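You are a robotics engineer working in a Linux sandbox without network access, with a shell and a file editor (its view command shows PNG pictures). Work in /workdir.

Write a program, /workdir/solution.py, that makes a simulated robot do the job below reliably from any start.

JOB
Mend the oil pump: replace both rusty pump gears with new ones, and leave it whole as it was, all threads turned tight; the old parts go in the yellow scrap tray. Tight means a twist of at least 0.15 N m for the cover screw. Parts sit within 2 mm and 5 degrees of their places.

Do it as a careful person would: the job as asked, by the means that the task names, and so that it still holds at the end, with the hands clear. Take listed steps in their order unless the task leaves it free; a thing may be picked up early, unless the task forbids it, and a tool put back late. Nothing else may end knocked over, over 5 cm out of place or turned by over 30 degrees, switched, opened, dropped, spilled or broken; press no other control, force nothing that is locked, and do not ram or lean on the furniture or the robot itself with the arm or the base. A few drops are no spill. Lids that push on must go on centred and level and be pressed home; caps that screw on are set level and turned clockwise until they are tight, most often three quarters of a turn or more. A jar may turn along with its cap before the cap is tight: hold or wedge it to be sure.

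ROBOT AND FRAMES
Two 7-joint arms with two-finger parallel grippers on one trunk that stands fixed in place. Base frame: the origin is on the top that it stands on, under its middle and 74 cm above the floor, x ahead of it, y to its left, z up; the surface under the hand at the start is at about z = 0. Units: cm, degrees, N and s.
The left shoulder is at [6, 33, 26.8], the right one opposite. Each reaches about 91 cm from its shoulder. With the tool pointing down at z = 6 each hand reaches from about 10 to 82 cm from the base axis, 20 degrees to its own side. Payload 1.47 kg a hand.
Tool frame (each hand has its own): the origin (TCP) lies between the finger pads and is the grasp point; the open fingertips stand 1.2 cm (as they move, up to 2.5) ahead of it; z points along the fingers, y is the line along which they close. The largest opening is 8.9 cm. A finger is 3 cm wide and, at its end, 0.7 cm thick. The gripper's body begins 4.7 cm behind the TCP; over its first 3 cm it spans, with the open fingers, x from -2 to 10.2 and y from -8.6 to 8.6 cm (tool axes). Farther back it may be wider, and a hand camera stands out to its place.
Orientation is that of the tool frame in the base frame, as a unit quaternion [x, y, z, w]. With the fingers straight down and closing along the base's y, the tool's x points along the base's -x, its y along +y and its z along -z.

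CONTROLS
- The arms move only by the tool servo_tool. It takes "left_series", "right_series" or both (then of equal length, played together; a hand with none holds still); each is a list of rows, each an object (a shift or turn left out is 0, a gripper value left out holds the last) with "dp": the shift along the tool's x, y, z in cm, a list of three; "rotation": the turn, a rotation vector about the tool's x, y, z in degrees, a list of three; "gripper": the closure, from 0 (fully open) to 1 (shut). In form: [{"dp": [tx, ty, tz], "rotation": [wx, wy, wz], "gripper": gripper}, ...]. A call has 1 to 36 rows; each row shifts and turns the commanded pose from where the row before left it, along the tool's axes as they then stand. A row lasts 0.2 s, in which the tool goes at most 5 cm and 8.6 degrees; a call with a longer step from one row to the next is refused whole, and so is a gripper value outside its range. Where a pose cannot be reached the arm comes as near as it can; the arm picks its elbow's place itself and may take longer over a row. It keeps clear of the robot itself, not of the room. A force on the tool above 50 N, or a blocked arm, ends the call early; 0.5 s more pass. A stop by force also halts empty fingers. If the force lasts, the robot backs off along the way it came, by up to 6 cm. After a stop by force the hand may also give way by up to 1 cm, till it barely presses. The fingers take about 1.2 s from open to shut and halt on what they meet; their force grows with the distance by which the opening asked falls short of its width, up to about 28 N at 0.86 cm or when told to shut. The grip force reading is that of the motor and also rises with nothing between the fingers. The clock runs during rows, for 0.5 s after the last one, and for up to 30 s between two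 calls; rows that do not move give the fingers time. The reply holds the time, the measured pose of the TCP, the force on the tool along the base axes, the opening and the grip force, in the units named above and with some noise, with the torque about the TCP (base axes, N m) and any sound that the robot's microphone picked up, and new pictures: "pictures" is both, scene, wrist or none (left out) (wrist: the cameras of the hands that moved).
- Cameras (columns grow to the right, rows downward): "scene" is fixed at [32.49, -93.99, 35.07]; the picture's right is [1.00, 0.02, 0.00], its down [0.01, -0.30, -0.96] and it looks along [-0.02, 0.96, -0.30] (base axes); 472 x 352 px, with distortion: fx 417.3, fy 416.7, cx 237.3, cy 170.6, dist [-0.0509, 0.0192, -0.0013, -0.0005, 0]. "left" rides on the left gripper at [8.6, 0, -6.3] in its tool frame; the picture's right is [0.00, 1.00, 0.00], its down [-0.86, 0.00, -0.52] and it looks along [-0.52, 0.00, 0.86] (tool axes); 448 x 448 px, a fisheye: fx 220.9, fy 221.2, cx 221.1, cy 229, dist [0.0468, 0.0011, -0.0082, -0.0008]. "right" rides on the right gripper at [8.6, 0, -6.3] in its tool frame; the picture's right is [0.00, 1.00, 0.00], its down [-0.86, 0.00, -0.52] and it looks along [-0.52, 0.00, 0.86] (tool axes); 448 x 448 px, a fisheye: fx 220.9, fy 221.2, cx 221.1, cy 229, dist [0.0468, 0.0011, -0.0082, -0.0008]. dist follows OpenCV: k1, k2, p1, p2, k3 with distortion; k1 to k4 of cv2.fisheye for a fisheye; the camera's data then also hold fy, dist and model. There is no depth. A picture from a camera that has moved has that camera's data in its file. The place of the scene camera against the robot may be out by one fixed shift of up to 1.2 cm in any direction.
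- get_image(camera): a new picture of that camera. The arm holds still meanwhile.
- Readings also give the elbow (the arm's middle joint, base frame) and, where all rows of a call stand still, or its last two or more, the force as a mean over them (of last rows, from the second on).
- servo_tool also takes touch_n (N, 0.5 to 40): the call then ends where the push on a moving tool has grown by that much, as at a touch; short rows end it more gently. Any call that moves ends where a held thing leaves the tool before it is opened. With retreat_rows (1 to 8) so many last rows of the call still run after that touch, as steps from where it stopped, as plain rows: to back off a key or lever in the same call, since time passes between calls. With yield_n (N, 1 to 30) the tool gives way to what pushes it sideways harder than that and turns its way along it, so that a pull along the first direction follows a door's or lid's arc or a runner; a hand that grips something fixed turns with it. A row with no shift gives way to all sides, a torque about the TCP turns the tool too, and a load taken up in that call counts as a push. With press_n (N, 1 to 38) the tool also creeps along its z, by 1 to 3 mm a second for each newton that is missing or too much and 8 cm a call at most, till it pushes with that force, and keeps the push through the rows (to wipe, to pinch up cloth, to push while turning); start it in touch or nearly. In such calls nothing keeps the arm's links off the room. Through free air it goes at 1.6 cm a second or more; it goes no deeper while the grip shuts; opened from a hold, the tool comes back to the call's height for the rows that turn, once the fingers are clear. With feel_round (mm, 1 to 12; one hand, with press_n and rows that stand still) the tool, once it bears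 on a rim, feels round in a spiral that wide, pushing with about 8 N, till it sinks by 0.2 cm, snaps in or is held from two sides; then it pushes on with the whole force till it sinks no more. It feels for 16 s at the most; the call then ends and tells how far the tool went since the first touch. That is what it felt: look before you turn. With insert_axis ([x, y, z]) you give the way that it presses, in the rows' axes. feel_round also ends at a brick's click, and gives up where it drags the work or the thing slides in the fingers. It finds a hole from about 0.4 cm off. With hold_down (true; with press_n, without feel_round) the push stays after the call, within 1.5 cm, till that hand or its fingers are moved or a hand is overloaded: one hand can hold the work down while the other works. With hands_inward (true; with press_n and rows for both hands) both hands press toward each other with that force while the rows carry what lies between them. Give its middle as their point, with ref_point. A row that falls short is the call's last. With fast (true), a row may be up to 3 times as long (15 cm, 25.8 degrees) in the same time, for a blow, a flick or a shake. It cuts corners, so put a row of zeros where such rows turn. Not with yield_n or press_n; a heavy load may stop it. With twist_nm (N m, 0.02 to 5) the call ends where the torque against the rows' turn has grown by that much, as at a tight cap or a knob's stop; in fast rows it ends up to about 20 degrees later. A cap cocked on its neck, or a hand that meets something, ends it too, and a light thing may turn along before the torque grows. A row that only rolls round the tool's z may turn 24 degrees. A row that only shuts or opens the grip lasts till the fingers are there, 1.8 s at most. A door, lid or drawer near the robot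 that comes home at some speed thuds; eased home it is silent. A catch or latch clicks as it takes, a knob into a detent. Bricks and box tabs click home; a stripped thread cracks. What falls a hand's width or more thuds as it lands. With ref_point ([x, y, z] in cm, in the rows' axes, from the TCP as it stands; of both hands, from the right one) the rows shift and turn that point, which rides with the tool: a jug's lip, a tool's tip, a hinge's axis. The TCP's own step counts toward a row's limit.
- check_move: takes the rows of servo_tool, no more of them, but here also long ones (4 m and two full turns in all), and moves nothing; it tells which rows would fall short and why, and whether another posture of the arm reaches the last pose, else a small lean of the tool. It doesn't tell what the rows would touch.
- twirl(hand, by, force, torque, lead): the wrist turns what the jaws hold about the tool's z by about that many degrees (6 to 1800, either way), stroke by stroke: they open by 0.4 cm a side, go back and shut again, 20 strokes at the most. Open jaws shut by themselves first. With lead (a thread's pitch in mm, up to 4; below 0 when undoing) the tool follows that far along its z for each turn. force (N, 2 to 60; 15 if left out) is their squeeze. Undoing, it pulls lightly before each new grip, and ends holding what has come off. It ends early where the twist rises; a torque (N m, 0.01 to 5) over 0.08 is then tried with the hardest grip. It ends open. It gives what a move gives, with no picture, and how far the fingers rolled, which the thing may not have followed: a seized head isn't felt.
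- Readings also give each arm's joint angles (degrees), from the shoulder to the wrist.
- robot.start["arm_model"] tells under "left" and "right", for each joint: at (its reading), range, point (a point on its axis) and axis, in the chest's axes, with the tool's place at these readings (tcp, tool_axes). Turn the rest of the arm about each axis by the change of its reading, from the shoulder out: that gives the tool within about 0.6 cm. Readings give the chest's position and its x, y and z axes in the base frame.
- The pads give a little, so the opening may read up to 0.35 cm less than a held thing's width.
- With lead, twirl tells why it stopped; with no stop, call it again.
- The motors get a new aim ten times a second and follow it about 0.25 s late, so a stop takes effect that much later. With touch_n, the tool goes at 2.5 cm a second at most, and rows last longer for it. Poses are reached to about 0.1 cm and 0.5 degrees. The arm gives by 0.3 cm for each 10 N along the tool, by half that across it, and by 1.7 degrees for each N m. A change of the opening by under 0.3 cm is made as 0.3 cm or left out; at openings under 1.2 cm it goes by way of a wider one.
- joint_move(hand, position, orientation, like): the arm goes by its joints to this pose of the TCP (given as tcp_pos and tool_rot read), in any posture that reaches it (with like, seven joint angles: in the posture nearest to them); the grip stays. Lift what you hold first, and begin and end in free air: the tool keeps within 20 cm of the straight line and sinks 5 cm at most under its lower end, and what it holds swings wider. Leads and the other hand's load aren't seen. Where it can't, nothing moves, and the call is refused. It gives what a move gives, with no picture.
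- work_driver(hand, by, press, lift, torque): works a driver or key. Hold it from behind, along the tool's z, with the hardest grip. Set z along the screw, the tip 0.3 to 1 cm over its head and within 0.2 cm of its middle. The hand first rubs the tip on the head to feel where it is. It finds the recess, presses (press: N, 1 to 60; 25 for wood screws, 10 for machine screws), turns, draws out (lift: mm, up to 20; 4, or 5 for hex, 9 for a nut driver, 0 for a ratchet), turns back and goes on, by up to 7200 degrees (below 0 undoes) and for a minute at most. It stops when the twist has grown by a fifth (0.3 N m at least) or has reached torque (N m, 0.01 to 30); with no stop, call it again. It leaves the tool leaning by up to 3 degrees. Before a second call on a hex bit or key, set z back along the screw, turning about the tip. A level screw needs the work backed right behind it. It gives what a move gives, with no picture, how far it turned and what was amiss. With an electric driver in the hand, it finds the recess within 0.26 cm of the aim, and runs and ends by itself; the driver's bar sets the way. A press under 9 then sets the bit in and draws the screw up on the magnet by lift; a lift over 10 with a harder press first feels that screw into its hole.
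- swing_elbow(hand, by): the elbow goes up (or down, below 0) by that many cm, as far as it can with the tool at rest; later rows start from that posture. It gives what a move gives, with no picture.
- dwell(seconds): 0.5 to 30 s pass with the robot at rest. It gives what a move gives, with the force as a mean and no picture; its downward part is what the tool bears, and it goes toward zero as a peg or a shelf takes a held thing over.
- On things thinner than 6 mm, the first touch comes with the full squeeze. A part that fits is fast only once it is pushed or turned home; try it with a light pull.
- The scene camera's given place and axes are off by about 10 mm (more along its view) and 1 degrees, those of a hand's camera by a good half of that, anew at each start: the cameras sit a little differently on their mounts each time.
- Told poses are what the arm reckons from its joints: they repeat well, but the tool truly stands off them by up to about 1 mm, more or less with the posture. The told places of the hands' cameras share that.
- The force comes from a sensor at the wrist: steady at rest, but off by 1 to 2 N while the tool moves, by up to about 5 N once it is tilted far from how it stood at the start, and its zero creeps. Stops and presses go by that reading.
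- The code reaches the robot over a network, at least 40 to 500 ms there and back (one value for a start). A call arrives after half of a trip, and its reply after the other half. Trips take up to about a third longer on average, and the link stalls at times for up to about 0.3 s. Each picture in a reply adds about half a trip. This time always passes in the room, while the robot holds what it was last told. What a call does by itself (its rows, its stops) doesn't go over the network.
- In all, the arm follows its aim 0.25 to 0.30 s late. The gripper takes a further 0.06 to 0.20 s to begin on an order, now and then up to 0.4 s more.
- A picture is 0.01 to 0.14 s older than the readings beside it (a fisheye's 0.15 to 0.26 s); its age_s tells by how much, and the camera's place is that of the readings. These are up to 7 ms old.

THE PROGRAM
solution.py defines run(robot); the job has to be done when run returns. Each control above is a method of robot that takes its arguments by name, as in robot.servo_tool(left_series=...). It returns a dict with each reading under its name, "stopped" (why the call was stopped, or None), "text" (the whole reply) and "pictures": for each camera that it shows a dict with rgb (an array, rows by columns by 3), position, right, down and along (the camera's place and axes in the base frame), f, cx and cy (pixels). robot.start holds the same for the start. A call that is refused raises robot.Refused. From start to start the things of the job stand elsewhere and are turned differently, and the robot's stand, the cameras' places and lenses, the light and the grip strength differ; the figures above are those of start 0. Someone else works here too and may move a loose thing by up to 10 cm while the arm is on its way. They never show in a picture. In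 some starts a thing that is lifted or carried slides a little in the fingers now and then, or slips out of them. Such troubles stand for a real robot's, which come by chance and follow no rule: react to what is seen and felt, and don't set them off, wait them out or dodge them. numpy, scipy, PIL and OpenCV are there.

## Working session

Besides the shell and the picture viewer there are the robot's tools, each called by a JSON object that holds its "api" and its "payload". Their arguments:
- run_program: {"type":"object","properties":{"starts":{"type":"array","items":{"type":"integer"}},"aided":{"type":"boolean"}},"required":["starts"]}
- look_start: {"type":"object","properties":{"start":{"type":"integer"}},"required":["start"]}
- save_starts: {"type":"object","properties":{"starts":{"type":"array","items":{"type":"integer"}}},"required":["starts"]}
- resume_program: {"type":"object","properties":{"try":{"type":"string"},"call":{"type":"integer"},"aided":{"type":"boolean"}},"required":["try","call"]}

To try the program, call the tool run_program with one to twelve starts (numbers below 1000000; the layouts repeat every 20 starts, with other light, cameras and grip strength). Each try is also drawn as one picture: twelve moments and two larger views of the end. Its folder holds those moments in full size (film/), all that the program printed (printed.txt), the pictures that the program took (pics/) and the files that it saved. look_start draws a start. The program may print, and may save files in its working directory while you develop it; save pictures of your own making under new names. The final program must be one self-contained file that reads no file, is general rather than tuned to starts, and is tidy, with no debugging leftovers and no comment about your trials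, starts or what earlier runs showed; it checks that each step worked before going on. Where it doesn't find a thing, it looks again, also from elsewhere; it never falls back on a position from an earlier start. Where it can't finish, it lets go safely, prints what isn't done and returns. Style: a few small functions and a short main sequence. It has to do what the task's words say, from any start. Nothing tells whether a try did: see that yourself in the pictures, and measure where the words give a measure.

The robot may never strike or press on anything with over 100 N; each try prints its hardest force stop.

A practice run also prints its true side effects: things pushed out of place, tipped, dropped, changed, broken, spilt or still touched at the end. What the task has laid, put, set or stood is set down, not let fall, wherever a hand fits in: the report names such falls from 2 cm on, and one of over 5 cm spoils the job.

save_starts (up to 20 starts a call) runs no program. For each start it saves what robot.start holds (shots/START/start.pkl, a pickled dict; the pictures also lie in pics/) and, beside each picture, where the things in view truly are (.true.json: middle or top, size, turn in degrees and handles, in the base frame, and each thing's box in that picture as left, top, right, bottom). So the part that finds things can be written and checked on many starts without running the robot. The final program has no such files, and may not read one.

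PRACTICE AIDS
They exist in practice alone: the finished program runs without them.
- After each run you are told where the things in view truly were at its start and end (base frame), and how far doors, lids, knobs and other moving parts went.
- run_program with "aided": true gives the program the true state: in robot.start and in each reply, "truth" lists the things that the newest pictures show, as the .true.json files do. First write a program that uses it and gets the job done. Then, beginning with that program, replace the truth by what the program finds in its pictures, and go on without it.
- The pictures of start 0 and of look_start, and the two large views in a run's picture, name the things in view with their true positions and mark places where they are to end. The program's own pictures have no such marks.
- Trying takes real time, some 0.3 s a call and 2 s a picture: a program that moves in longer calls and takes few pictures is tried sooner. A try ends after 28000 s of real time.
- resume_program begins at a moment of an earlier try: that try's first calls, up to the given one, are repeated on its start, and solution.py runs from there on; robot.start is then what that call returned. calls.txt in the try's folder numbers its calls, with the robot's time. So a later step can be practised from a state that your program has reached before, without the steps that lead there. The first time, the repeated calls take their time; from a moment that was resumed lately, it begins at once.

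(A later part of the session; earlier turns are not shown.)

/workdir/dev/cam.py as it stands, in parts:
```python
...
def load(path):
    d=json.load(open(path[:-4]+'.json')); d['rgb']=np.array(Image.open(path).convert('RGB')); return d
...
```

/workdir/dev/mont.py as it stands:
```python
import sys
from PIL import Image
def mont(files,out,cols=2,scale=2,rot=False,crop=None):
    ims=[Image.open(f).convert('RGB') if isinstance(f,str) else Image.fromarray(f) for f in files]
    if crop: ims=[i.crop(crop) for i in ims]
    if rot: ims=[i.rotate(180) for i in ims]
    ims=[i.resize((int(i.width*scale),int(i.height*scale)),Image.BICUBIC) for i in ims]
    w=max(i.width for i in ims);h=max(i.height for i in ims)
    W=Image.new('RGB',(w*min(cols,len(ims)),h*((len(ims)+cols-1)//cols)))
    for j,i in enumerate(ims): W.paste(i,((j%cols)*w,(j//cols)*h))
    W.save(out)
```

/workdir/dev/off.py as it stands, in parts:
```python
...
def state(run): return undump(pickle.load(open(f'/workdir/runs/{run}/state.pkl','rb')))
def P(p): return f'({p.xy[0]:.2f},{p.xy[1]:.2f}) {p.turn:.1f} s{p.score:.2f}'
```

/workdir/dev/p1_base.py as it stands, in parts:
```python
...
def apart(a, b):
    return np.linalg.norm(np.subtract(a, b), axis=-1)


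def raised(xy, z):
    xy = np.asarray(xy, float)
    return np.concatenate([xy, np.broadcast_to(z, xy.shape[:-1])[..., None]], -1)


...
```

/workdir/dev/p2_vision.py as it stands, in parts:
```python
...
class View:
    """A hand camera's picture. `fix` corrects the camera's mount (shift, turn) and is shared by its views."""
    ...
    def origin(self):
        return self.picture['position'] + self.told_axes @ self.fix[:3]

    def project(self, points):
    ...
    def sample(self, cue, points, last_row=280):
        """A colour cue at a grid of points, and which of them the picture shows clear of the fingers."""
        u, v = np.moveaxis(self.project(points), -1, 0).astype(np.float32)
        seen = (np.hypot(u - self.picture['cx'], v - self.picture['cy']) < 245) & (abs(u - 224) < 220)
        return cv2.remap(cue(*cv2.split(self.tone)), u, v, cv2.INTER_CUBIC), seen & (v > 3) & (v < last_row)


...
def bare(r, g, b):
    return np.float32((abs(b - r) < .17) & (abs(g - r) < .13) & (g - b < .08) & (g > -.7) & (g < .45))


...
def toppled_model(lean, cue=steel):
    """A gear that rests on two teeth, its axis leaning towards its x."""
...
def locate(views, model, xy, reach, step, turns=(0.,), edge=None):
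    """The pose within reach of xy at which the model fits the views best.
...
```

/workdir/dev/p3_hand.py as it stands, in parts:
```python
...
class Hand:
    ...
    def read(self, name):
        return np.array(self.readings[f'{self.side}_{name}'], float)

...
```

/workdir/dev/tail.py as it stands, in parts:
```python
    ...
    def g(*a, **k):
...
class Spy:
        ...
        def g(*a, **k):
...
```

View /workdir/v/a.png

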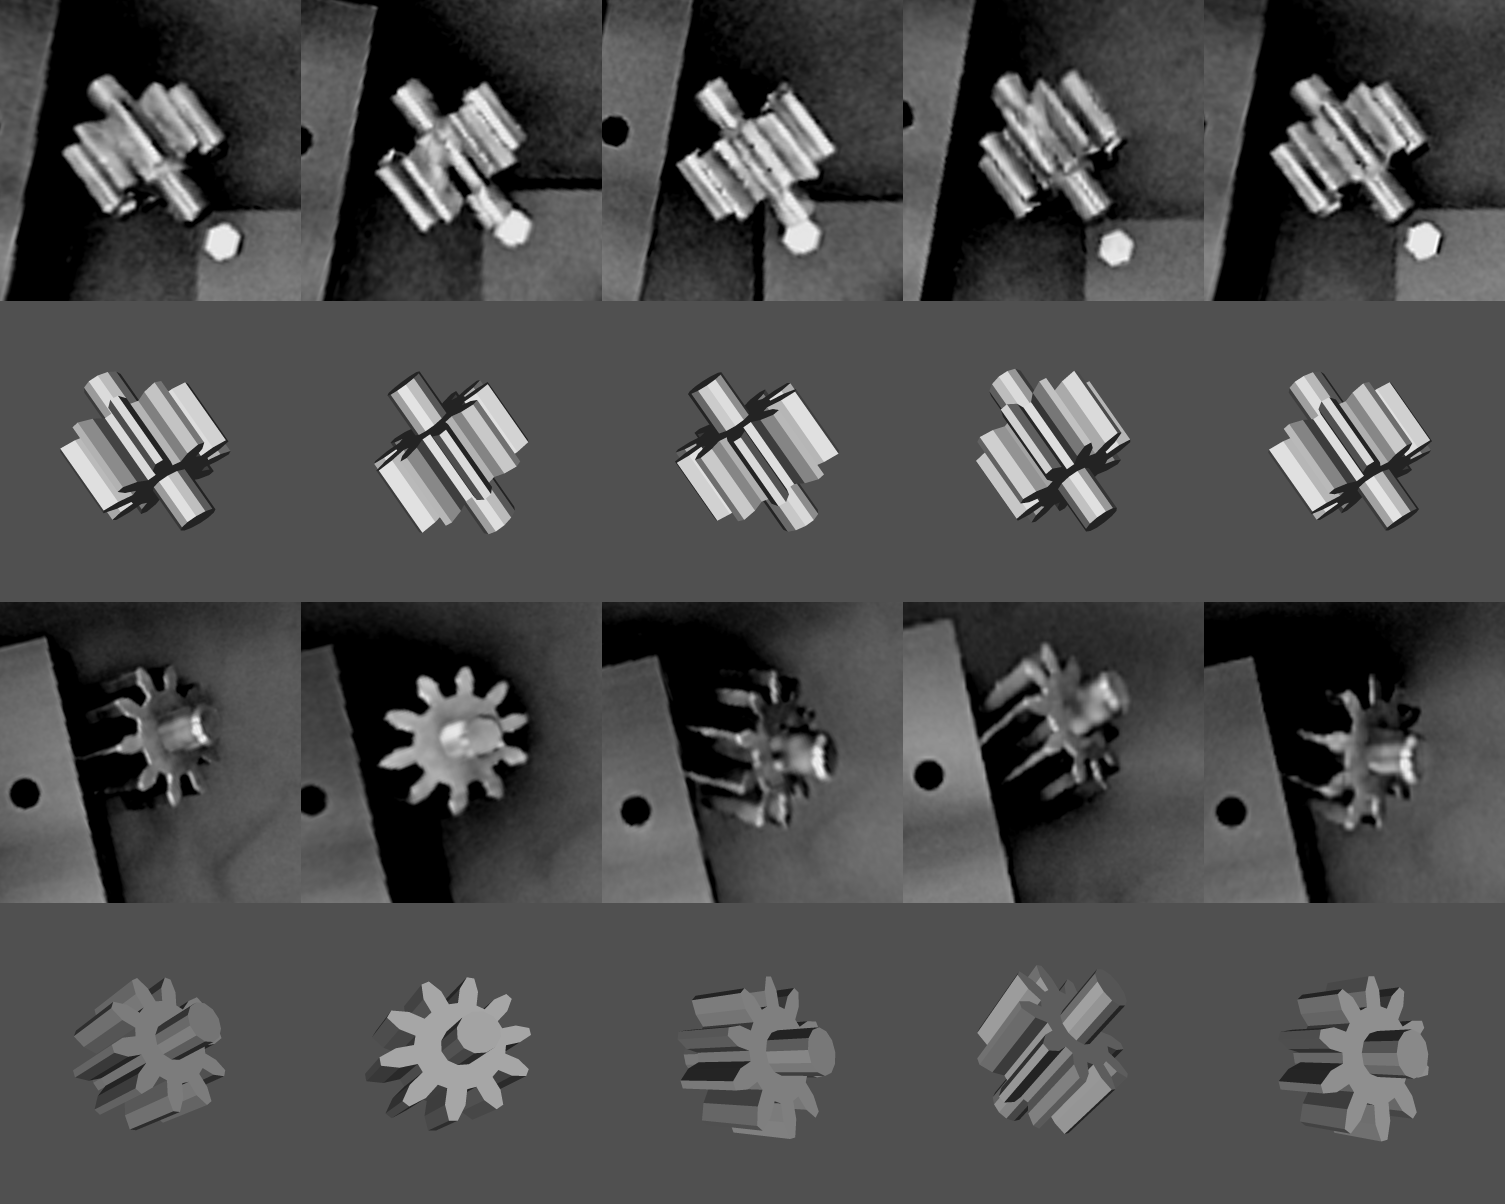

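```bash
cd /workdir; cat > dev/t2.py <<'E'
exec(open('dev/off.py').read())
d=pickle.load(open('runs/015_start11/shots.pkl','rb')); fix=np.array([-0.07,-0.11,1.35,-0.02,0.57,-0.57]); V11=[View(d['shots'][i]['pic'],fix) for i in (9,10,11,12,14)]
xy=np.array([26.,4.5])
for edge in (.3,.6):
    m=toppled_model(46); g=locate(V11,m,xy,2,.1,np.arange(0,360,6.),edge); print(edge,P(g),[round(float(locate([v],m,g.xy,.2,.1,[g.turn],edge).score),2) for v in V11])
ims=[]
def odd(r,g,b): return 1-bare(r,g,b)
for views in (state('018_start2')['survey'],state('018_start9')['survey'],[View(s['pic'],np.zeros(6)) for s in d['shots'] if s['tag'] in('survey','high')]):
    G=np.stack(np.meshgrid(np.arange(0.,56,.25),np.arange(-56.,56,.25)),-1)
    M=np.ones(G.shape[:2]); N=M*0; best=M*1e9; rgb=np.zeros(G.shape[:2]+(3,),np.uint8)
    for v in views:
        o,seen=v.sample(odd,raised(G,2.2)); dist=apart(G,v.origin[:2]); seen&=dist<1.0*v.origin[2]
        o=cv2.GaussianBlur(o,(0,0),2)
        M[seen]=np.minimum(M,o)[seen]; N+=seen
        uv=v.project(raised(G,2.2)).astype(np.float32); im=cv2.remap(v.picture['rgb'],uv[...,0],uv[...,1],cv2.INTER_LINEAR); k=seen&(dist<best); rgb[k]=im[k]; best[k]=dist[k]
    M[N==0]=0
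    f=lambda a:np.ascontiguousarray(a.transpose(1,0,2)[::-1,::-1])
    ims+=[f(rgb),f(np.repeat(np.uint8(np.clip(M,0,1)*255)[...,None],3,2))]
mont(ims,'v/a.png',2,1.6)
E
python3 dev/t2.py
```

```text
0.3 (26.49,4.93) 265.3 s0.24 [0.22, 0.69, 0.23, 0.24, 0.15]
0.6 (26.50,4.94) 265.7 s0.26 [0.2, 0.68, 0.25, 0.28, 0.2]
```

View /workdir/v/a.png

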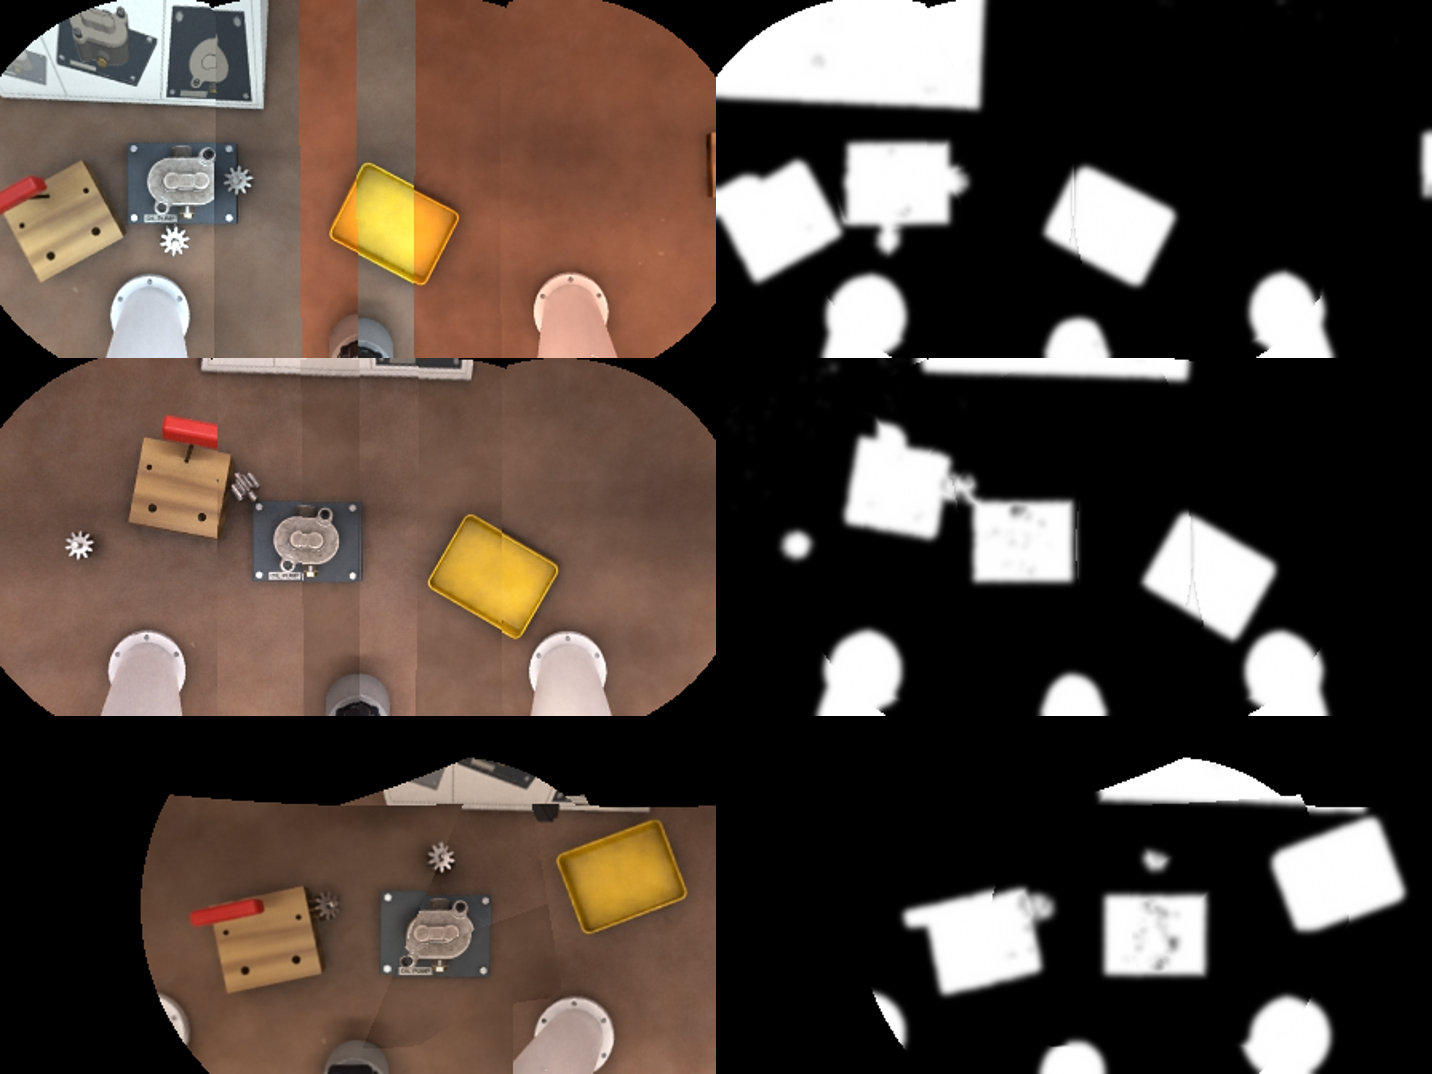

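```bash
cd /workdir && cat dev/build.sh && cat dev/p1_base.py && cat dev/p2_vision.py
```

```text
#!/bin/sh
# usage: build.sh main.py [dev]   -> solution.py
cd /workdir; cat dev/p1_base.py dev/p2_vision.py dev/p3_hand.py dev/p4_bench.py "$@" > solution.py; python3 -m py_compile solution.py && wc -l solution.py
"""Mend the oil pump: swap its two rusty gears for new ones and screw the cover down again."""
from collections import namedtuple

import cv2
import numpy as np
from scipy import ndimage
from scipy.optimize import least_squares
from scipy.spatial.transform import Rotation

# The parts, in cm. Places on the pump are counted from its middle; its long side is its y.
BOLTS = [(5.5, 7.4), (5.5, -7.4), (-5.5, -7.4), (-5.5, 7.4)]
SCREWS = [(3.5, -3.1), (-3.5, 3.1)]
SHAFTS = [(0, 1.75), (0, -1.75)]
BOLT_TOP, HOUSING_TOP, KEY_TOP = 1.25, 4.8, 11.0
COVER_THICK, HEAD_HIGH, PITCH = 0.9, 0.8, 0.125
STUB, GEAR_THICK, TOPPLED_HEIGHT = 1.5, 2.2, 2.15
HOVER = 14.5    # at this height of the TCP the empty hand clears everything on the bench
TIP = 2.45      # the nearly shut fingertips stand this far ahead of the TCP

Pose = namedtuple('Pose', 'xy turn score', defaults=[0., 1.])


class Trouble(Exception):
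    """A step did not work out."""


def wrap(angle, period=360.):
    return (angle + period / 2) % period - period / 2


def unit(angle):
    return np.stack([np.cos(np.radians(angle)), np.sin(np.radians(angle))], -1)


def bearing(v):
    return np.degrees(np.arctan2(v[1], v[0]))


def apart(a, b):
    return np.linalg.norm(np.subtract(a, b), axis=-1)


def raised(xy, z):
    xy = np.asarray(xy, float)
    return np.concatenate([xy, np.broadcast_to(z, xy.shape[:-1])[..., None]], -1)


def placed(points, pose):
    """Points of a thing's own frame in the base frame."""
    points = np.array(points, float)
    points[..., :2] = pose.xy + points[..., :1] * unit(pose.turn) + points[..., 1:2] * unit(pose.turn + 90)
    return points


# ---------------------------------------------------------------- pictures

class View:
    """A hand camera's picture. `fix` corrects the camera's mount (shift, turn) and is shared by its views."""

    def __init__(self, picture, fix):
        self.picture, self.fix = picture, fix
        u, _, vt = np.linalg.svd(np.array([picture[k] for k in ('right', 'down', 'along')], float).T)
        self.told_axes = u @ vt
        tone = np.log(picture['rgb'] + np.float32(6))
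        samples = tone[40:270:4, 70:380:4].reshape(-1, 3)
        table = np.median(samples, 0)
        for width in (.2, .12, .08):
            off = samples - table
            table = np.median(samples[np.ptp(off, axis=1) <= max(width, np.percentile(np.ptp(off, axis=1), 20))], 0)
        self.tone = tone - table    # log colour, zero on the bare table

    @property
    def origin(self):
        return self.picture['position'] + self.told_axes @ self.fix[:3]

    def project(self, points):
        pic = self.picture
        axes = self.told_axes @ Rotation.from_rotvec(self.fix[3:], degrees=True).as_matrix()
        q = (points - self.origin) @ axes
        radius = np.hypot(q[..., 0], q[..., 1]) + 1e-9
        theta = np.arctan2(radius, q[..., 2])
        scale = theta * np.polyval([*pic['dist'][::-1], 1], theta ** 2) / radius
        return q[..., :2] * scale[..., None] * [pic['f'], pic['fy']] + [pic['cx'], pic['cy']]

    def cast(self, points, z):
        """Where the rays through these points meet the level z."""
        rays = points - self.origin
        return self.origin[:2] + rays[..., :2] * ((z - self.origin[2]) / rays[..., 2:])

    def sample(self, cue, points, last_row=280):
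        """A colour cue at a grid of points, and which of them the picture shows clear of the fingers."""
        u, v = np.moveaxis(self.project(points), -1, 0).astype(np.float32)
        seen = (np.hypot(u - self.picture['cx'], v - self.picture['cy']) < 245) & (abs(u - 224) < 220)
        return cv2.remap(cue(*cv2.split(self.tone)), u, v, cv2.INTER_CUBIC), seen & (v > 3) & (v < last_row)


def steel(r, g, b):
    return np.clip(b, -.6, 1.)


def slate(r, g, b):
    return np.clip(b - r, 0, .5) * 2 * np.clip(1 - 2 * g, 0, 1)


def yellow(r, g, b):
    return np.clip((g - b - .3) * 3, 0, 1)


def red(r, g, b):
    return np.clip((r - g - .15) * 3, 0, 1)


def wood(r, g, b):
    return np.clip((g - b - .03) * 12, 0, 1) * np.clip(g * 6, 0, 1)


def dark(r, g, b):
    return np.clip(-g, -.3, 1.2)


def paper(r, g, b):
    return np.float32((b - r > .18) & (g > .1))


def bare(r, g, b):
    return np.float32((abs(b - r) < .17) & (abs(g - r) < .13) & (g - b < .08) & (g > -.7) & (g < .45))


def grid(xy, half, step):
    ticks = np.arange(-round(half / step), round(half / step) + 1) * step
    return xy + np.stack(np.meshgrid(ticks, ticks), -1)


# ---------------------------------------------------------------- what things look like
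# A model is a level to match on, a radius, a colour cue, and shaded flat faces in the order to paint them.

Model = namedtuple('Model', 'level radius cue faces')


def disc(xy, radius, z):
    return raised(xy + radius * unit(np.arange(0, 360, 15)), z)


def slab(half_x, half_y, z):
    return raised([(half_x, half_y), (half_x, -half_y), (-half_x, -half_y), (-half_x, half_y)], z)


def teeth(z):
    flank = np.array([(1.3, -12), (1.75, -9), (2.15, -3), (2.15, 3), (1.75, 9), (1.3, 12)])
    return raised(np.concatenate([flank[:, :1] * unit(flank[:, 1] + 36 * k) for k in range(10)]), z)


def stadium(z):
    arc = 3.25 * unit(np.arange(0, 181, 15)) + SHAFTS[0]
    return raised(np.concatenate([arc, -arc]), z)


def gear_model(level, cue=steel):
    return Model(level, 2.4, cue, [(teeth(level), 1)])


def prism(outline, low, high):
    ring = np.roll(outline, -1, 0)
    return [np.concatenate([raised([a, b], low), raised([b, a], high)]) for a, b in zip(outline, ring)]


def toppled_model(lean, cue=steel):
    """A gear that rests on two teeth, its axis leaning towards its x."""
    tip_over = Rotation.from_euler('zy', [18, lean], degrees=True)
    half, end, stub = GEAR_THICK / 2, GEAR_THICK / 2 + STUB, .6 * unit(np.arange(0, 360, 30))
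    pieces = [(stub, -end, -half), (teeth(0)[:, :2], -half, half), (stub, half, end)]
    pieces = [[tip_over.apply(face) + (0, 0, TOPPLED_HEIGHT) for face in
               prism(outline, low, high) + [raised(outline[::-1], low), raised(outline, high)]]
              for outline, low, high in pieces]
    middles = [np.array([face.mean(0) for face in piece]) for piece in pieces]
    normals = [np.array([np.cross(face, np.roll(face, -1, 0)).sum(0) for face in piece]) for piece in pieces]

    def faces(view, pose):
        eye = placed(view.origin - [*pose.xy, 0], Pose(0, -pose.turn))
        for k in np.argsort([-apart(m[-2:].mean(0), eye) for m in middles]):
            sight, normal = (v / apart(v, 0)[:, None] for v in (eye - middles[k], normals[k]))
            facing = np.sum(sight * normal, 1)
            mirrored = 2 * facing * normal[:, 2] - sight[:, 2]
            for i in np.r_[np.argsort(-apart(middles[k][:-2], eye)), -2, -1]:
                if facing[i] > 0:
                    yield pieces[k][i], np.clip(.3 + .7 * mirrored[i], -.3, 1) if cue is steel else 1

    return Model(TOPPLED_HEIGHT, 3.6, cue, faces)


def cover_model(foot):
    top = foot + COVER_THICK
    return Model(top, 6.4, steel, [(stadium(top), 1)] + [(disc(s, 1.05, top), 1) for s in SCREWS]
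                 + [(disc(s, .65, top + h), -.5) for s in SCREWS for h in (.5, .9, 1.3)])


PLATE = Model(.8, 12.5, slate, [(slab(6.5, 8.4, .8), 1), (stadium(5), .3)])
BOLT = Model(BOLT_TOP, .85, steel, [(disc((0, 0), .5, BOLT_TOP), 1)])
TRAY = Model(3., 12., yellow, [(slab(6.5, 8.5, 3.), 1)])
BOARD = Model(3.2, 10.5, wood, [(slab(6.5, 7., 3.2), 1)])
KEY = Model(KEY_TOP, 5., red, [(face, 1) for face in
                               [slab(.85, 3.75, KEY_TOP)] + prism(slab(.85, 3.75, 0)[:, :2], 9.1, KEY_TOP)])


def locate(views, model, xy, reach, step, turns=(0.,), edge=None):
    """The pose within reach of xy at which the model fits the views best.

    The views are redrawn as maps of the model's level; `edge` keeps only detail finer than that."""
    def detail(image, seen):
        def blur(sigma):
            return cv2.GaussianBlur(image * seen, (0, 0), sigma) / (cv2.GaussianBlur(seen, (0, 0), sigma) + 1e-4)
        return (blur(.8) - blur((edge or model.radius) / step)) * seen

    n, m = round(model.radius / step), round(reach / step)
    scores, weight = np.zeros((len(turns), 2 * m + 1, 2 * m + 1)), 1e-6
    for view in views:
        image, seen = view.sample(model.cue, raised(grid(xy, (n + m) * step, step), model.level))
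        seen = seen.astype(np.float32)
        image = detail(image, seen)
        round_window = np.float32(apart(grid(0, n, 1), 0) <= n)
        power = cv2.matchTemplate(image ** 2, round_window, cv2.TM_CCORR)
        share = cv2.matchTemplate(seen, round_window, cv2.TM_CCORR) / round_window.sum()
        share = np.clip(share * 2 - 1, 0, 1)
        weight = weight + share
        for score, turn in zip(scores, turns):
            pattern = paint(view, model, Pose(np.array(xy), turn), n, step)
            pattern = detail(pattern, np.ones_like(pattern)) * round_window
            score += share * cv2.matchTemplate(image, pattern, cv2.TM_CCORR) / (
                np.sqrt(np.maximum(power, 0) + 1e-3 * round_window.sum()) * np.linalg.norm(pattern))
    scores /= np.maximum(weight, 1)
    best = np.unravel_index(scores.argmax(), scores.shape)
    t, row, column = [i + summit(scores[best[:k] + (slice(None),) + best[k + 1:]], i) for k, i in enumerate(best)]
    return Pose(xy + (np.array([column, row]) - m) * step, np.interp(t, range(len(turns)), turns), scores[best])


def paint(view, model, pose, n, step):
    """The model as this view would show it on a map of 2n + 1 cells a side."""
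    canvas = np.zeros((4 * (2 * n + 1),) * 2, np.float32)
    for corners, shade in model.faces(view, pose) if callable(model.faces) else model.faces:
        cells = (view.cast(placed(corners, pose), model.level) - pose.xy) / step + n
        cv2.fillPoly(canvas, [np.int32(np.round((cells * 4 + 1.5) * 16))], float(shade), shift=4)
    return cv2.resize(canvas, (2 * n + 1,) * 2, interpolation=cv2.INTER_AREA)


def summit(values, i):
    """How far the true peak lies from the highest sample."""
    if not 0 < i < len(values) - 1:
        return 0.
    a, b, c = values[i - 1:i + 2]
    return (a - c) / (2 * (a - 2 * b + c) - 1e-12)


def spot_bolts(view, pump, reach):
    """The plate's bolts that the view shows: their numbers and pixels."""
    found = []
    for i, xy in enumerate(placed(BOLTS, pump)):
        over_rim = view.cast(raised(xy, BOLT_TOP), HOUSING_TOP + COVER_THICK)
        body = [(SHAFTS, 3.9), (SCREWS, 1.9)]
        if all(apart(placed(middles, pump), over_rim).min() > radius for middles, radius in body):
            bolt = locate([view], BOLT, xy, reach, .05)
            if bolt.score > .6:
                found.append((i, view.project(raised(bolt.xy, BOLT_TOP))))
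    return found


def calibrate(views, pump):
    """Fit the camera's mount (kept in the views' fix) and the pump's pose to the bolts in several views."""
    fix = views[0].fix

    def misses(x):
        fix[:] = x[:6]
        bolts = raised(placed(BOLTS, Pose(x[6:8], x[8])), BOLT_TOP)
        return np.concatenate([view.project(bolts[i]) - pixel for view, i, pixel in marks] + [x[:6] * .1])

    for reach in (1.5, .8, .3):
        marks = [(view, *mark) for view in views for mark in spot_bolts(view, pump, reach)]
        x = least_squares(misses, [*fix, *pump.xy, pump.turn], loss='cauchy', f_scale=4 * reach).x
        good = np.sum(apart(misses(x)[:-6].reshape(-1, 2), 0) < 1.5)
        pump = Pose(x[6:8], x[8], good)
    return pump
```

```bash
cd /workdir && cat dev/p3_hand.py && cat dev/p4_bench.py
```

```text
# ---------------------------------------------------------------- moving
# A Goal's heading is the direction in which the camera stands out from the hand; its tilt lifts that side.

Goal = namedtuple('Goal', 'xy z heading tilt', defaults=[0.])


class Slipped(Trouble):
    """The thing in the hand has left it."""


def tool_axes(heading, tilt):
    return Rotation.from_euler('ZXY', np.stack(np.broadcast_arrays(heading, 180, tilt), -1), degrees=True)


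def closure(opening):
    return float(np.clip(1 - opening / 8.87, 0, 1))


def hand_outline(goal, opening):
    """Points on the outside of the fingers, the gripper's body and its camera."""
    fingers = [(x, side * (opening / 2 + out), z) for x in (-1.5, 0, 1.5) for side in (-1, 1)
               for z, out in ((TIP, 0), (TIP, .7), (.5, 1.2), (-1.5, 2.4), (-3, 3.8), (-4.7, 4.2))]
    camera = [(x, y, -4.7) for x in (-2, 2, 5, 8, 10.2) for y in (-2.2, 2.2)]
    body = [p for z in (-7.7, -12, -17) for p in disc((0, 0), 5, z)[::2]]
    return tool_axes(goal.heading, goal.tilt).apply(fingers + camera + body) + raised(goal.xy, goal.z)


class Hand:
    def __init__(self, robot, side):
        model = robot.start['arm_model'][side]
        self.robot, self.side, self.readings = robot, side, dict(robot.start)
        self.base = np.array(model['point'][0][:2])
        self.wrist_sense = -np.sign(np.dot(model['axis'][6], model['tool_axes'][2]))
        self.fix = np.zeros(6)      # see View
        self.pump = None            # where this arm, with its own small errors, finds the pump
        self.load = None            # Pose of the held thing, counted from the TCP and the heading
        self.parked = False
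        self.track(afresh=True)

    def read(self, name):
        return np.array(self.readings[f'{self.side}_{name}'], float)

    def track(self, afresh=False):
        """Follow the commanded pose, from which rows start: single readings scatter round it."""
        position, axes = self.read('tcp_pos'), Rotation.from_quat(self.read('tool_rot'))
        if afresh:
            self.position, self.axes, self.count = position, axes, 1
        else:
            self.count = min(self.count + 1, 8)
            self.position = self.position + (position - self.position) / self.count
            self.axes = self.axes * (self.axes.inv() * axes) ** (1 / self.count)

    @property
    def here(self):
        x, y, z = self.axes.as_matrix().T
        return Goal(self.position[:2], self.position[2], bearing(y) + 90, np.degrees(np.arctan2(x[2], -z[2])))

    def swing(self, goal, near=0.):
        """The heading against the direction from the arm's base, which is about what the last joint reads."""
        return near + wrap(goal.heading - bearing(goal.xy - self.base) - near)

    @property
    def wrist(self):
        return self.swing(self.here, self.wrist_sense * self.read('joint angles')[6])

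    def slack(self, xy):
        """How far a place lies inside the ring that the arm reaches with the tool pointing down."""
        distance = apart(xy, self.base)
        return np.minimum(distance - 17.5, 70 - distance)

    def path(self, goals, step=4.6, turn=8.):
        """Poses along straight lines that bend round the arm's own base and never wind the wrist up."""
        poses, start, swing = [], self.here, self.wrist
        for goal in goals:
            line = np.linspace([*start.xy, start.z, swing, start.tilt],
                               [*goal.xy, goal.z, self.swing(goal), goal.tilt], 1000)
            offset = line[:, :2] - self.base
            distance = apart(offset, 0)
            line[:, :2] = self.base + offset * np.maximum(1, min(26, *distance[[0, -1]]) / distance)[:, None]
            line[:, 3] += bearing(offset.T)
            change = np.diff(line, axis=0)
            effort = np.r_[0, np.maximum(apart(change[:, :3], 0) / step, apart(change[:, 3:], 0) / turn).cumsum()]
            marks = np.linspace(0, effort[-1], int(np.ceil(effort[-1] - .01)) + 1)[1:]
            knots = np.transpose([np.interp(marks, effort, column) for column in line.T])
            poses += [(knot[:3], tool_axes(*knot[3:])) for knot in knots]
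            start, swing = goal, self.swing(goal)
        return poses

    def rows(self, poses):
        starts = [(self.position, self.axes)] + poses
        return [{'dp': axes.inv().apply(goal - position).tolist(),
                 'rotation': (axes.inv() * goal_axes).as_rotvec(degrees=True).tolist()}
                for (position, axes), (goal, goal_axes) in zip(starts, poses)]

    def servo(self, rows, **options):
        """Play rows and tell whether they were stopped."""
        self.readings = self.robot.servo_tool(**{f'{self.side}_series': rows}, **options)
        self.parked, stopped = False, bool(self.readings['stopped'])
        if stopped and 'touch_n' in options:
            self.position = raised(self.position[:2], self.read('tcp_pos')[2])
        elif stopped or 'press_n' in options:
            self.track(afresh=True)
        else:
            for row in rows:
                self.position = self.position + self.axes.apply(row.get('dp', [0, 0, 0]))
                self.axes = self.axes * Rotation.from_rotvec(row.get('rotation', [0, 0, 0]), degrees=True)
        if apart(self.read('tcp_pos'), self.position) > .8:
            self.track(afresh=True)
            raise Trouble('the arm fell short')
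        if self.load and self.read('width') < .5:
            self.load = None
            raise Slipped('a part slipped out of the fingers')
        return stopped

    def route(self, goal, height):
        """Up, across at the given height or more, and down."""
        here = self.here
        top = max(here.z, goal.z, height)
        return [here._replace(z=top), goal._replace(z=top), goal]

    def can_reach(self, goal):
        rows = self.rows(self.path(self.route(goal, HOVER)))
        if len(rows) > 36:
            rows = self.rows(self.path(self.route(goal, HOVER), 12, 24))
        return not rows or 'fall short' not in self.robot.check_move(**{f'{self.side}_series': rows})['text']

    def move(self, *goals, opening=None):
        poses = self.path(goals) or [(self.position, self.axes)]
        for i in range(0, len(poses), 36):
            rows = self.rows(poses[i:i + 36])
            if opening is not None:
                rows[0]['gripper'] = closure(opening)
            if self.servo(rows):
                raise Trouble('the arm was stopped on its way')
        self.track()

    def travel(self, goal, height=HOVER, opening=None):
        self.move(*self.route(goal, height), opening=opening)

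    def rise(self, height=HOVER):
        if self.here.z < height:
            self.move(self.here._replace(z=height))

    def park(self):
        if not self.parked:
            side = np.sign(self.base[1]) * 80
            self.travel(Goal(self.base + 58 * unit(side), 40., side))
            self.parked = True

    def lower(self, z, slow=.5, force=3.):
        """Sink to a touch that is expected at about this height of the TCP; tell by how much it came higher."""
        top = self.here.z
        slow = min(z + slow, top)
        levels = np.r_[np.linspace(top, slow, int(np.ceil((top - slow) / 1.2)) + 1)[1:],
                       np.arange(slow - .12, z - .5, -.12)]
        poses = [(raised(self.here.xy, level), self.axes) for level in levels]
        self.servo(self.rows(poses), touch_n=force)
        return self.here.z - z

    def grip(self, opening):
        if opening:
            self.load = None
        self.servo([{'gripper': closure(opening)}])
        return self.read('width')

    def roll(self, degrees, step=23.5, pitch=0.):
        """Rows that turn the hand clockwise, seen from above, and follow a thread."""
        n = int(np.ceil(abs(degrees) / step))
        return [{'rotation': [0, 0, degrees / n], 'dp': [0, 0, pitch * degrees / n / 360]}] * n

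    def look(self):
        self.readings = self.robot.dwell(seconds=.5)
        return View(self.robot.get_image(camera=self.side)['pictures'][self.side], self.fix)


# ---------------------------------------------------------------- the bench

CIRCLE = np.arange(0., 360, 15)
HALF_CIRCLE = np.arange(-100., 101, 10)
CELLS = np.stack(np.meshgrid(np.arange(0., 64), np.arange(-64., 65)), -1)


def filled(pose, half_x, half_y, top):
    """The top of a box as a cloud of points."""
    xs, ys = (np.linspace(-half, half, int(half * 3) + 2) for half in (half_x, half_y))
    return placed(raised(np.stack(np.meshgrid(xs, ys), -1).reshape(-1, 2), top), pose)


class Bench:
    """What is known of the bench, and which hand goes where."""

    def __init__(self, robot):
        self.hands = [Hand(robot, 'right'), Hand(robot, 'left')]
        self.hand = self.hands[0]
        self.views, self.free = [], np.zeros(CELLS.shape[:2], bool)
        self.leaflet = np.zeros((0, 3))
        self.pump = self.tray = self.board = self.key = self.cover = None

    def look(self):
        view = self.hand.look()
        is_bare, seen = view.sample(bare, raised(CELLS, 0), last_row=235)
        seen &= apart(CELLS, view.origin[:2]) < .9 * view.origin[2]
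        self.free[seen] = is_bare[seen] > .5
        return view

    def survey(self, x=26.):
        """Look the whole bench over, each hand its own side."""
        self.views = []
        for self.hand, other in (self.hands[::-1], self.hands):
            other.park()
            side = np.sign(self.hand.base[1])
            for y in (40, 22, 4):
                self.hand.travel(Goal(np.array([x, side * y]), 24., -90 * side), opening=9)
                self.views.append(self.look())

    def nearest_views(self, xy, count=1):
        return sorted(self.views, key=lambda view: apart(view.origin[:2], xy))[:count]

    def spot(self, model, least):
        """Find a large thing in the survey's views."""
        finds = [locate([view], model, view.origin[:2], 24, .5, HALF_CIRCLE[1:-1]) for view in self.views]
        rough = max(finds, key=lambda pose: pose.score)
        pose = locate(self.nearest_views(rough.xy), model, rough.xy, 4, .2, rough.turn + np.arange(-12, 13, 3))
        return pose if pose.score > least else None

    def take_stock(self):
        self.pump, self.tray = self.spot(PLATE, .5), self.spot(TRAY, .5)
        self.board, self.key = self.spot(BOARD, .5), self.spot(KEY, .5)
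        white = [view.sample(paper, raised(CELLS, 0)) for view in self.views]
        white = sum(is_paper * seen for is_paper, seen in white) / np.maximum(sum(seen for _, seen in white), 1)
        white = ndimage.binary_closing((white > .4) & (CELLS[..., 0] > 30), np.ones((9, 9)))
        self.leaflet = raised(CELLS[ndimage.binary_erosion(white, np.ones((9, 9)))], 27.)

    def obstacles(self):
        boxes = [(self.pump, 6.5, 8.4, BOLT_TOP), (self.pump, 4.6, 5., 7.3), (self.tray, 6.5, 8.5, 3.),
                 (self.board, 6.5, 7., 3.2), (self.key, .9, 3.8, KEY_TOP)]
        return np.concatenate([filled(*box) for box in boxes if box[0]] + [self.leaflet])

    def clearance(self, goal, opening):
        points, tops = hand_outline(goal, opening)[:, None], self.obstacles()
        tops = tops[(apart(tops[:, :2], goal.xy) < 25) & (apart(tops[:, :2], goal.xy) > 0)]
        gaps = np.maximum(apart(points[..., :2], tops[:, :2]), points[..., 2] - tops[:, 2])
        return gaps.min(initial=9)

    def use(self, *places):
        """Bring in the hand that reaches all these places best."""
        def ease(hand):
            return min(3, *(hand.slack(xy) for xy in places)) + .1 * (hand is self.hand)

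        self.hand = max(self.hands, key=ease)
        for hand in self.hands:
            if hand is not self.hand:
                hand.park()
        if self.hand.pump is None:
            self.measure_pump()
        return self.hand

    def choose(self, goals, opening=2.2):
        """The handiest of these goals that the hand reaches."""
        hand = self.hand

        def cost(goal):
            swing = hand.swing(goal)
            return (abs(swing - hand.wrist) / 300 + max(0, abs(swing) - 130) / 30
                    - min(2.5, self.clearance(goal, opening)) - min(4, hand.slack(goal.xy)) / 2)

        for goal in sorted((goal for goal in goals if abs(hand.swing(goal)) < 168), key=cost):
            if hand.can_reach(goal):
                return goal
        raise Trouble('a place is out of reach')

    def look_at(self, xy, z=HOVER, headings=CIRCLE, lead=7.):
        """A view with the camera about over this place."""
        self.hand.travel(self.choose([Goal(xy - lead * unit(h), z, h) for h in headings]))
        return self.look()

    def measure_pump(self):
        """Calibrate the hand's camera on the pump's bolts, seen from several sides and heights."""
        hand, views = self.hand, []
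        outward = bearing(self.pump.xy - hand.base)
        for swing, z, lead in ((-130, 22, 9), (-110, HOVER, 5), (-40, HOVER, 11), (0, HOVER, 4),
                               (50, 22, 6), (110, HOVER, 11), (130, HOVER, 5)):
            headings = outward + swing + np.array([-15, 0, 15])
            options = [Goal(self.pump.xy - k * lead * unit(h), z, h) for h in headings for k in (1, .6, .2)]
            options = [goal for goal in options if hand.slack(goal.xy) > 2][:3]
            if options:
                hand.travel(self.choose(options), opening=9)
                views.append(self.look())
        pump = calibrate(views, self.pump)
        if pump.score < 12:
            raise Trouble("the pump's bolts were not seen well")
        hand.pump = self.pump = pump

    def free_spot(self, near, room=8.5):
        """A bare place on the table that the hand reaches."""
        space = ndimage.distance_transform_edt(np.pad(self.free, 1))[1:-1, 1:-1]
        merit = np.minimum(space, room) + np.minimum(self.hand.slack(CELLS), 6) - apart(CELLS, near) / 15
        return CELLS[np.unravel_index(merit.argmax(), merit.shape)]
```

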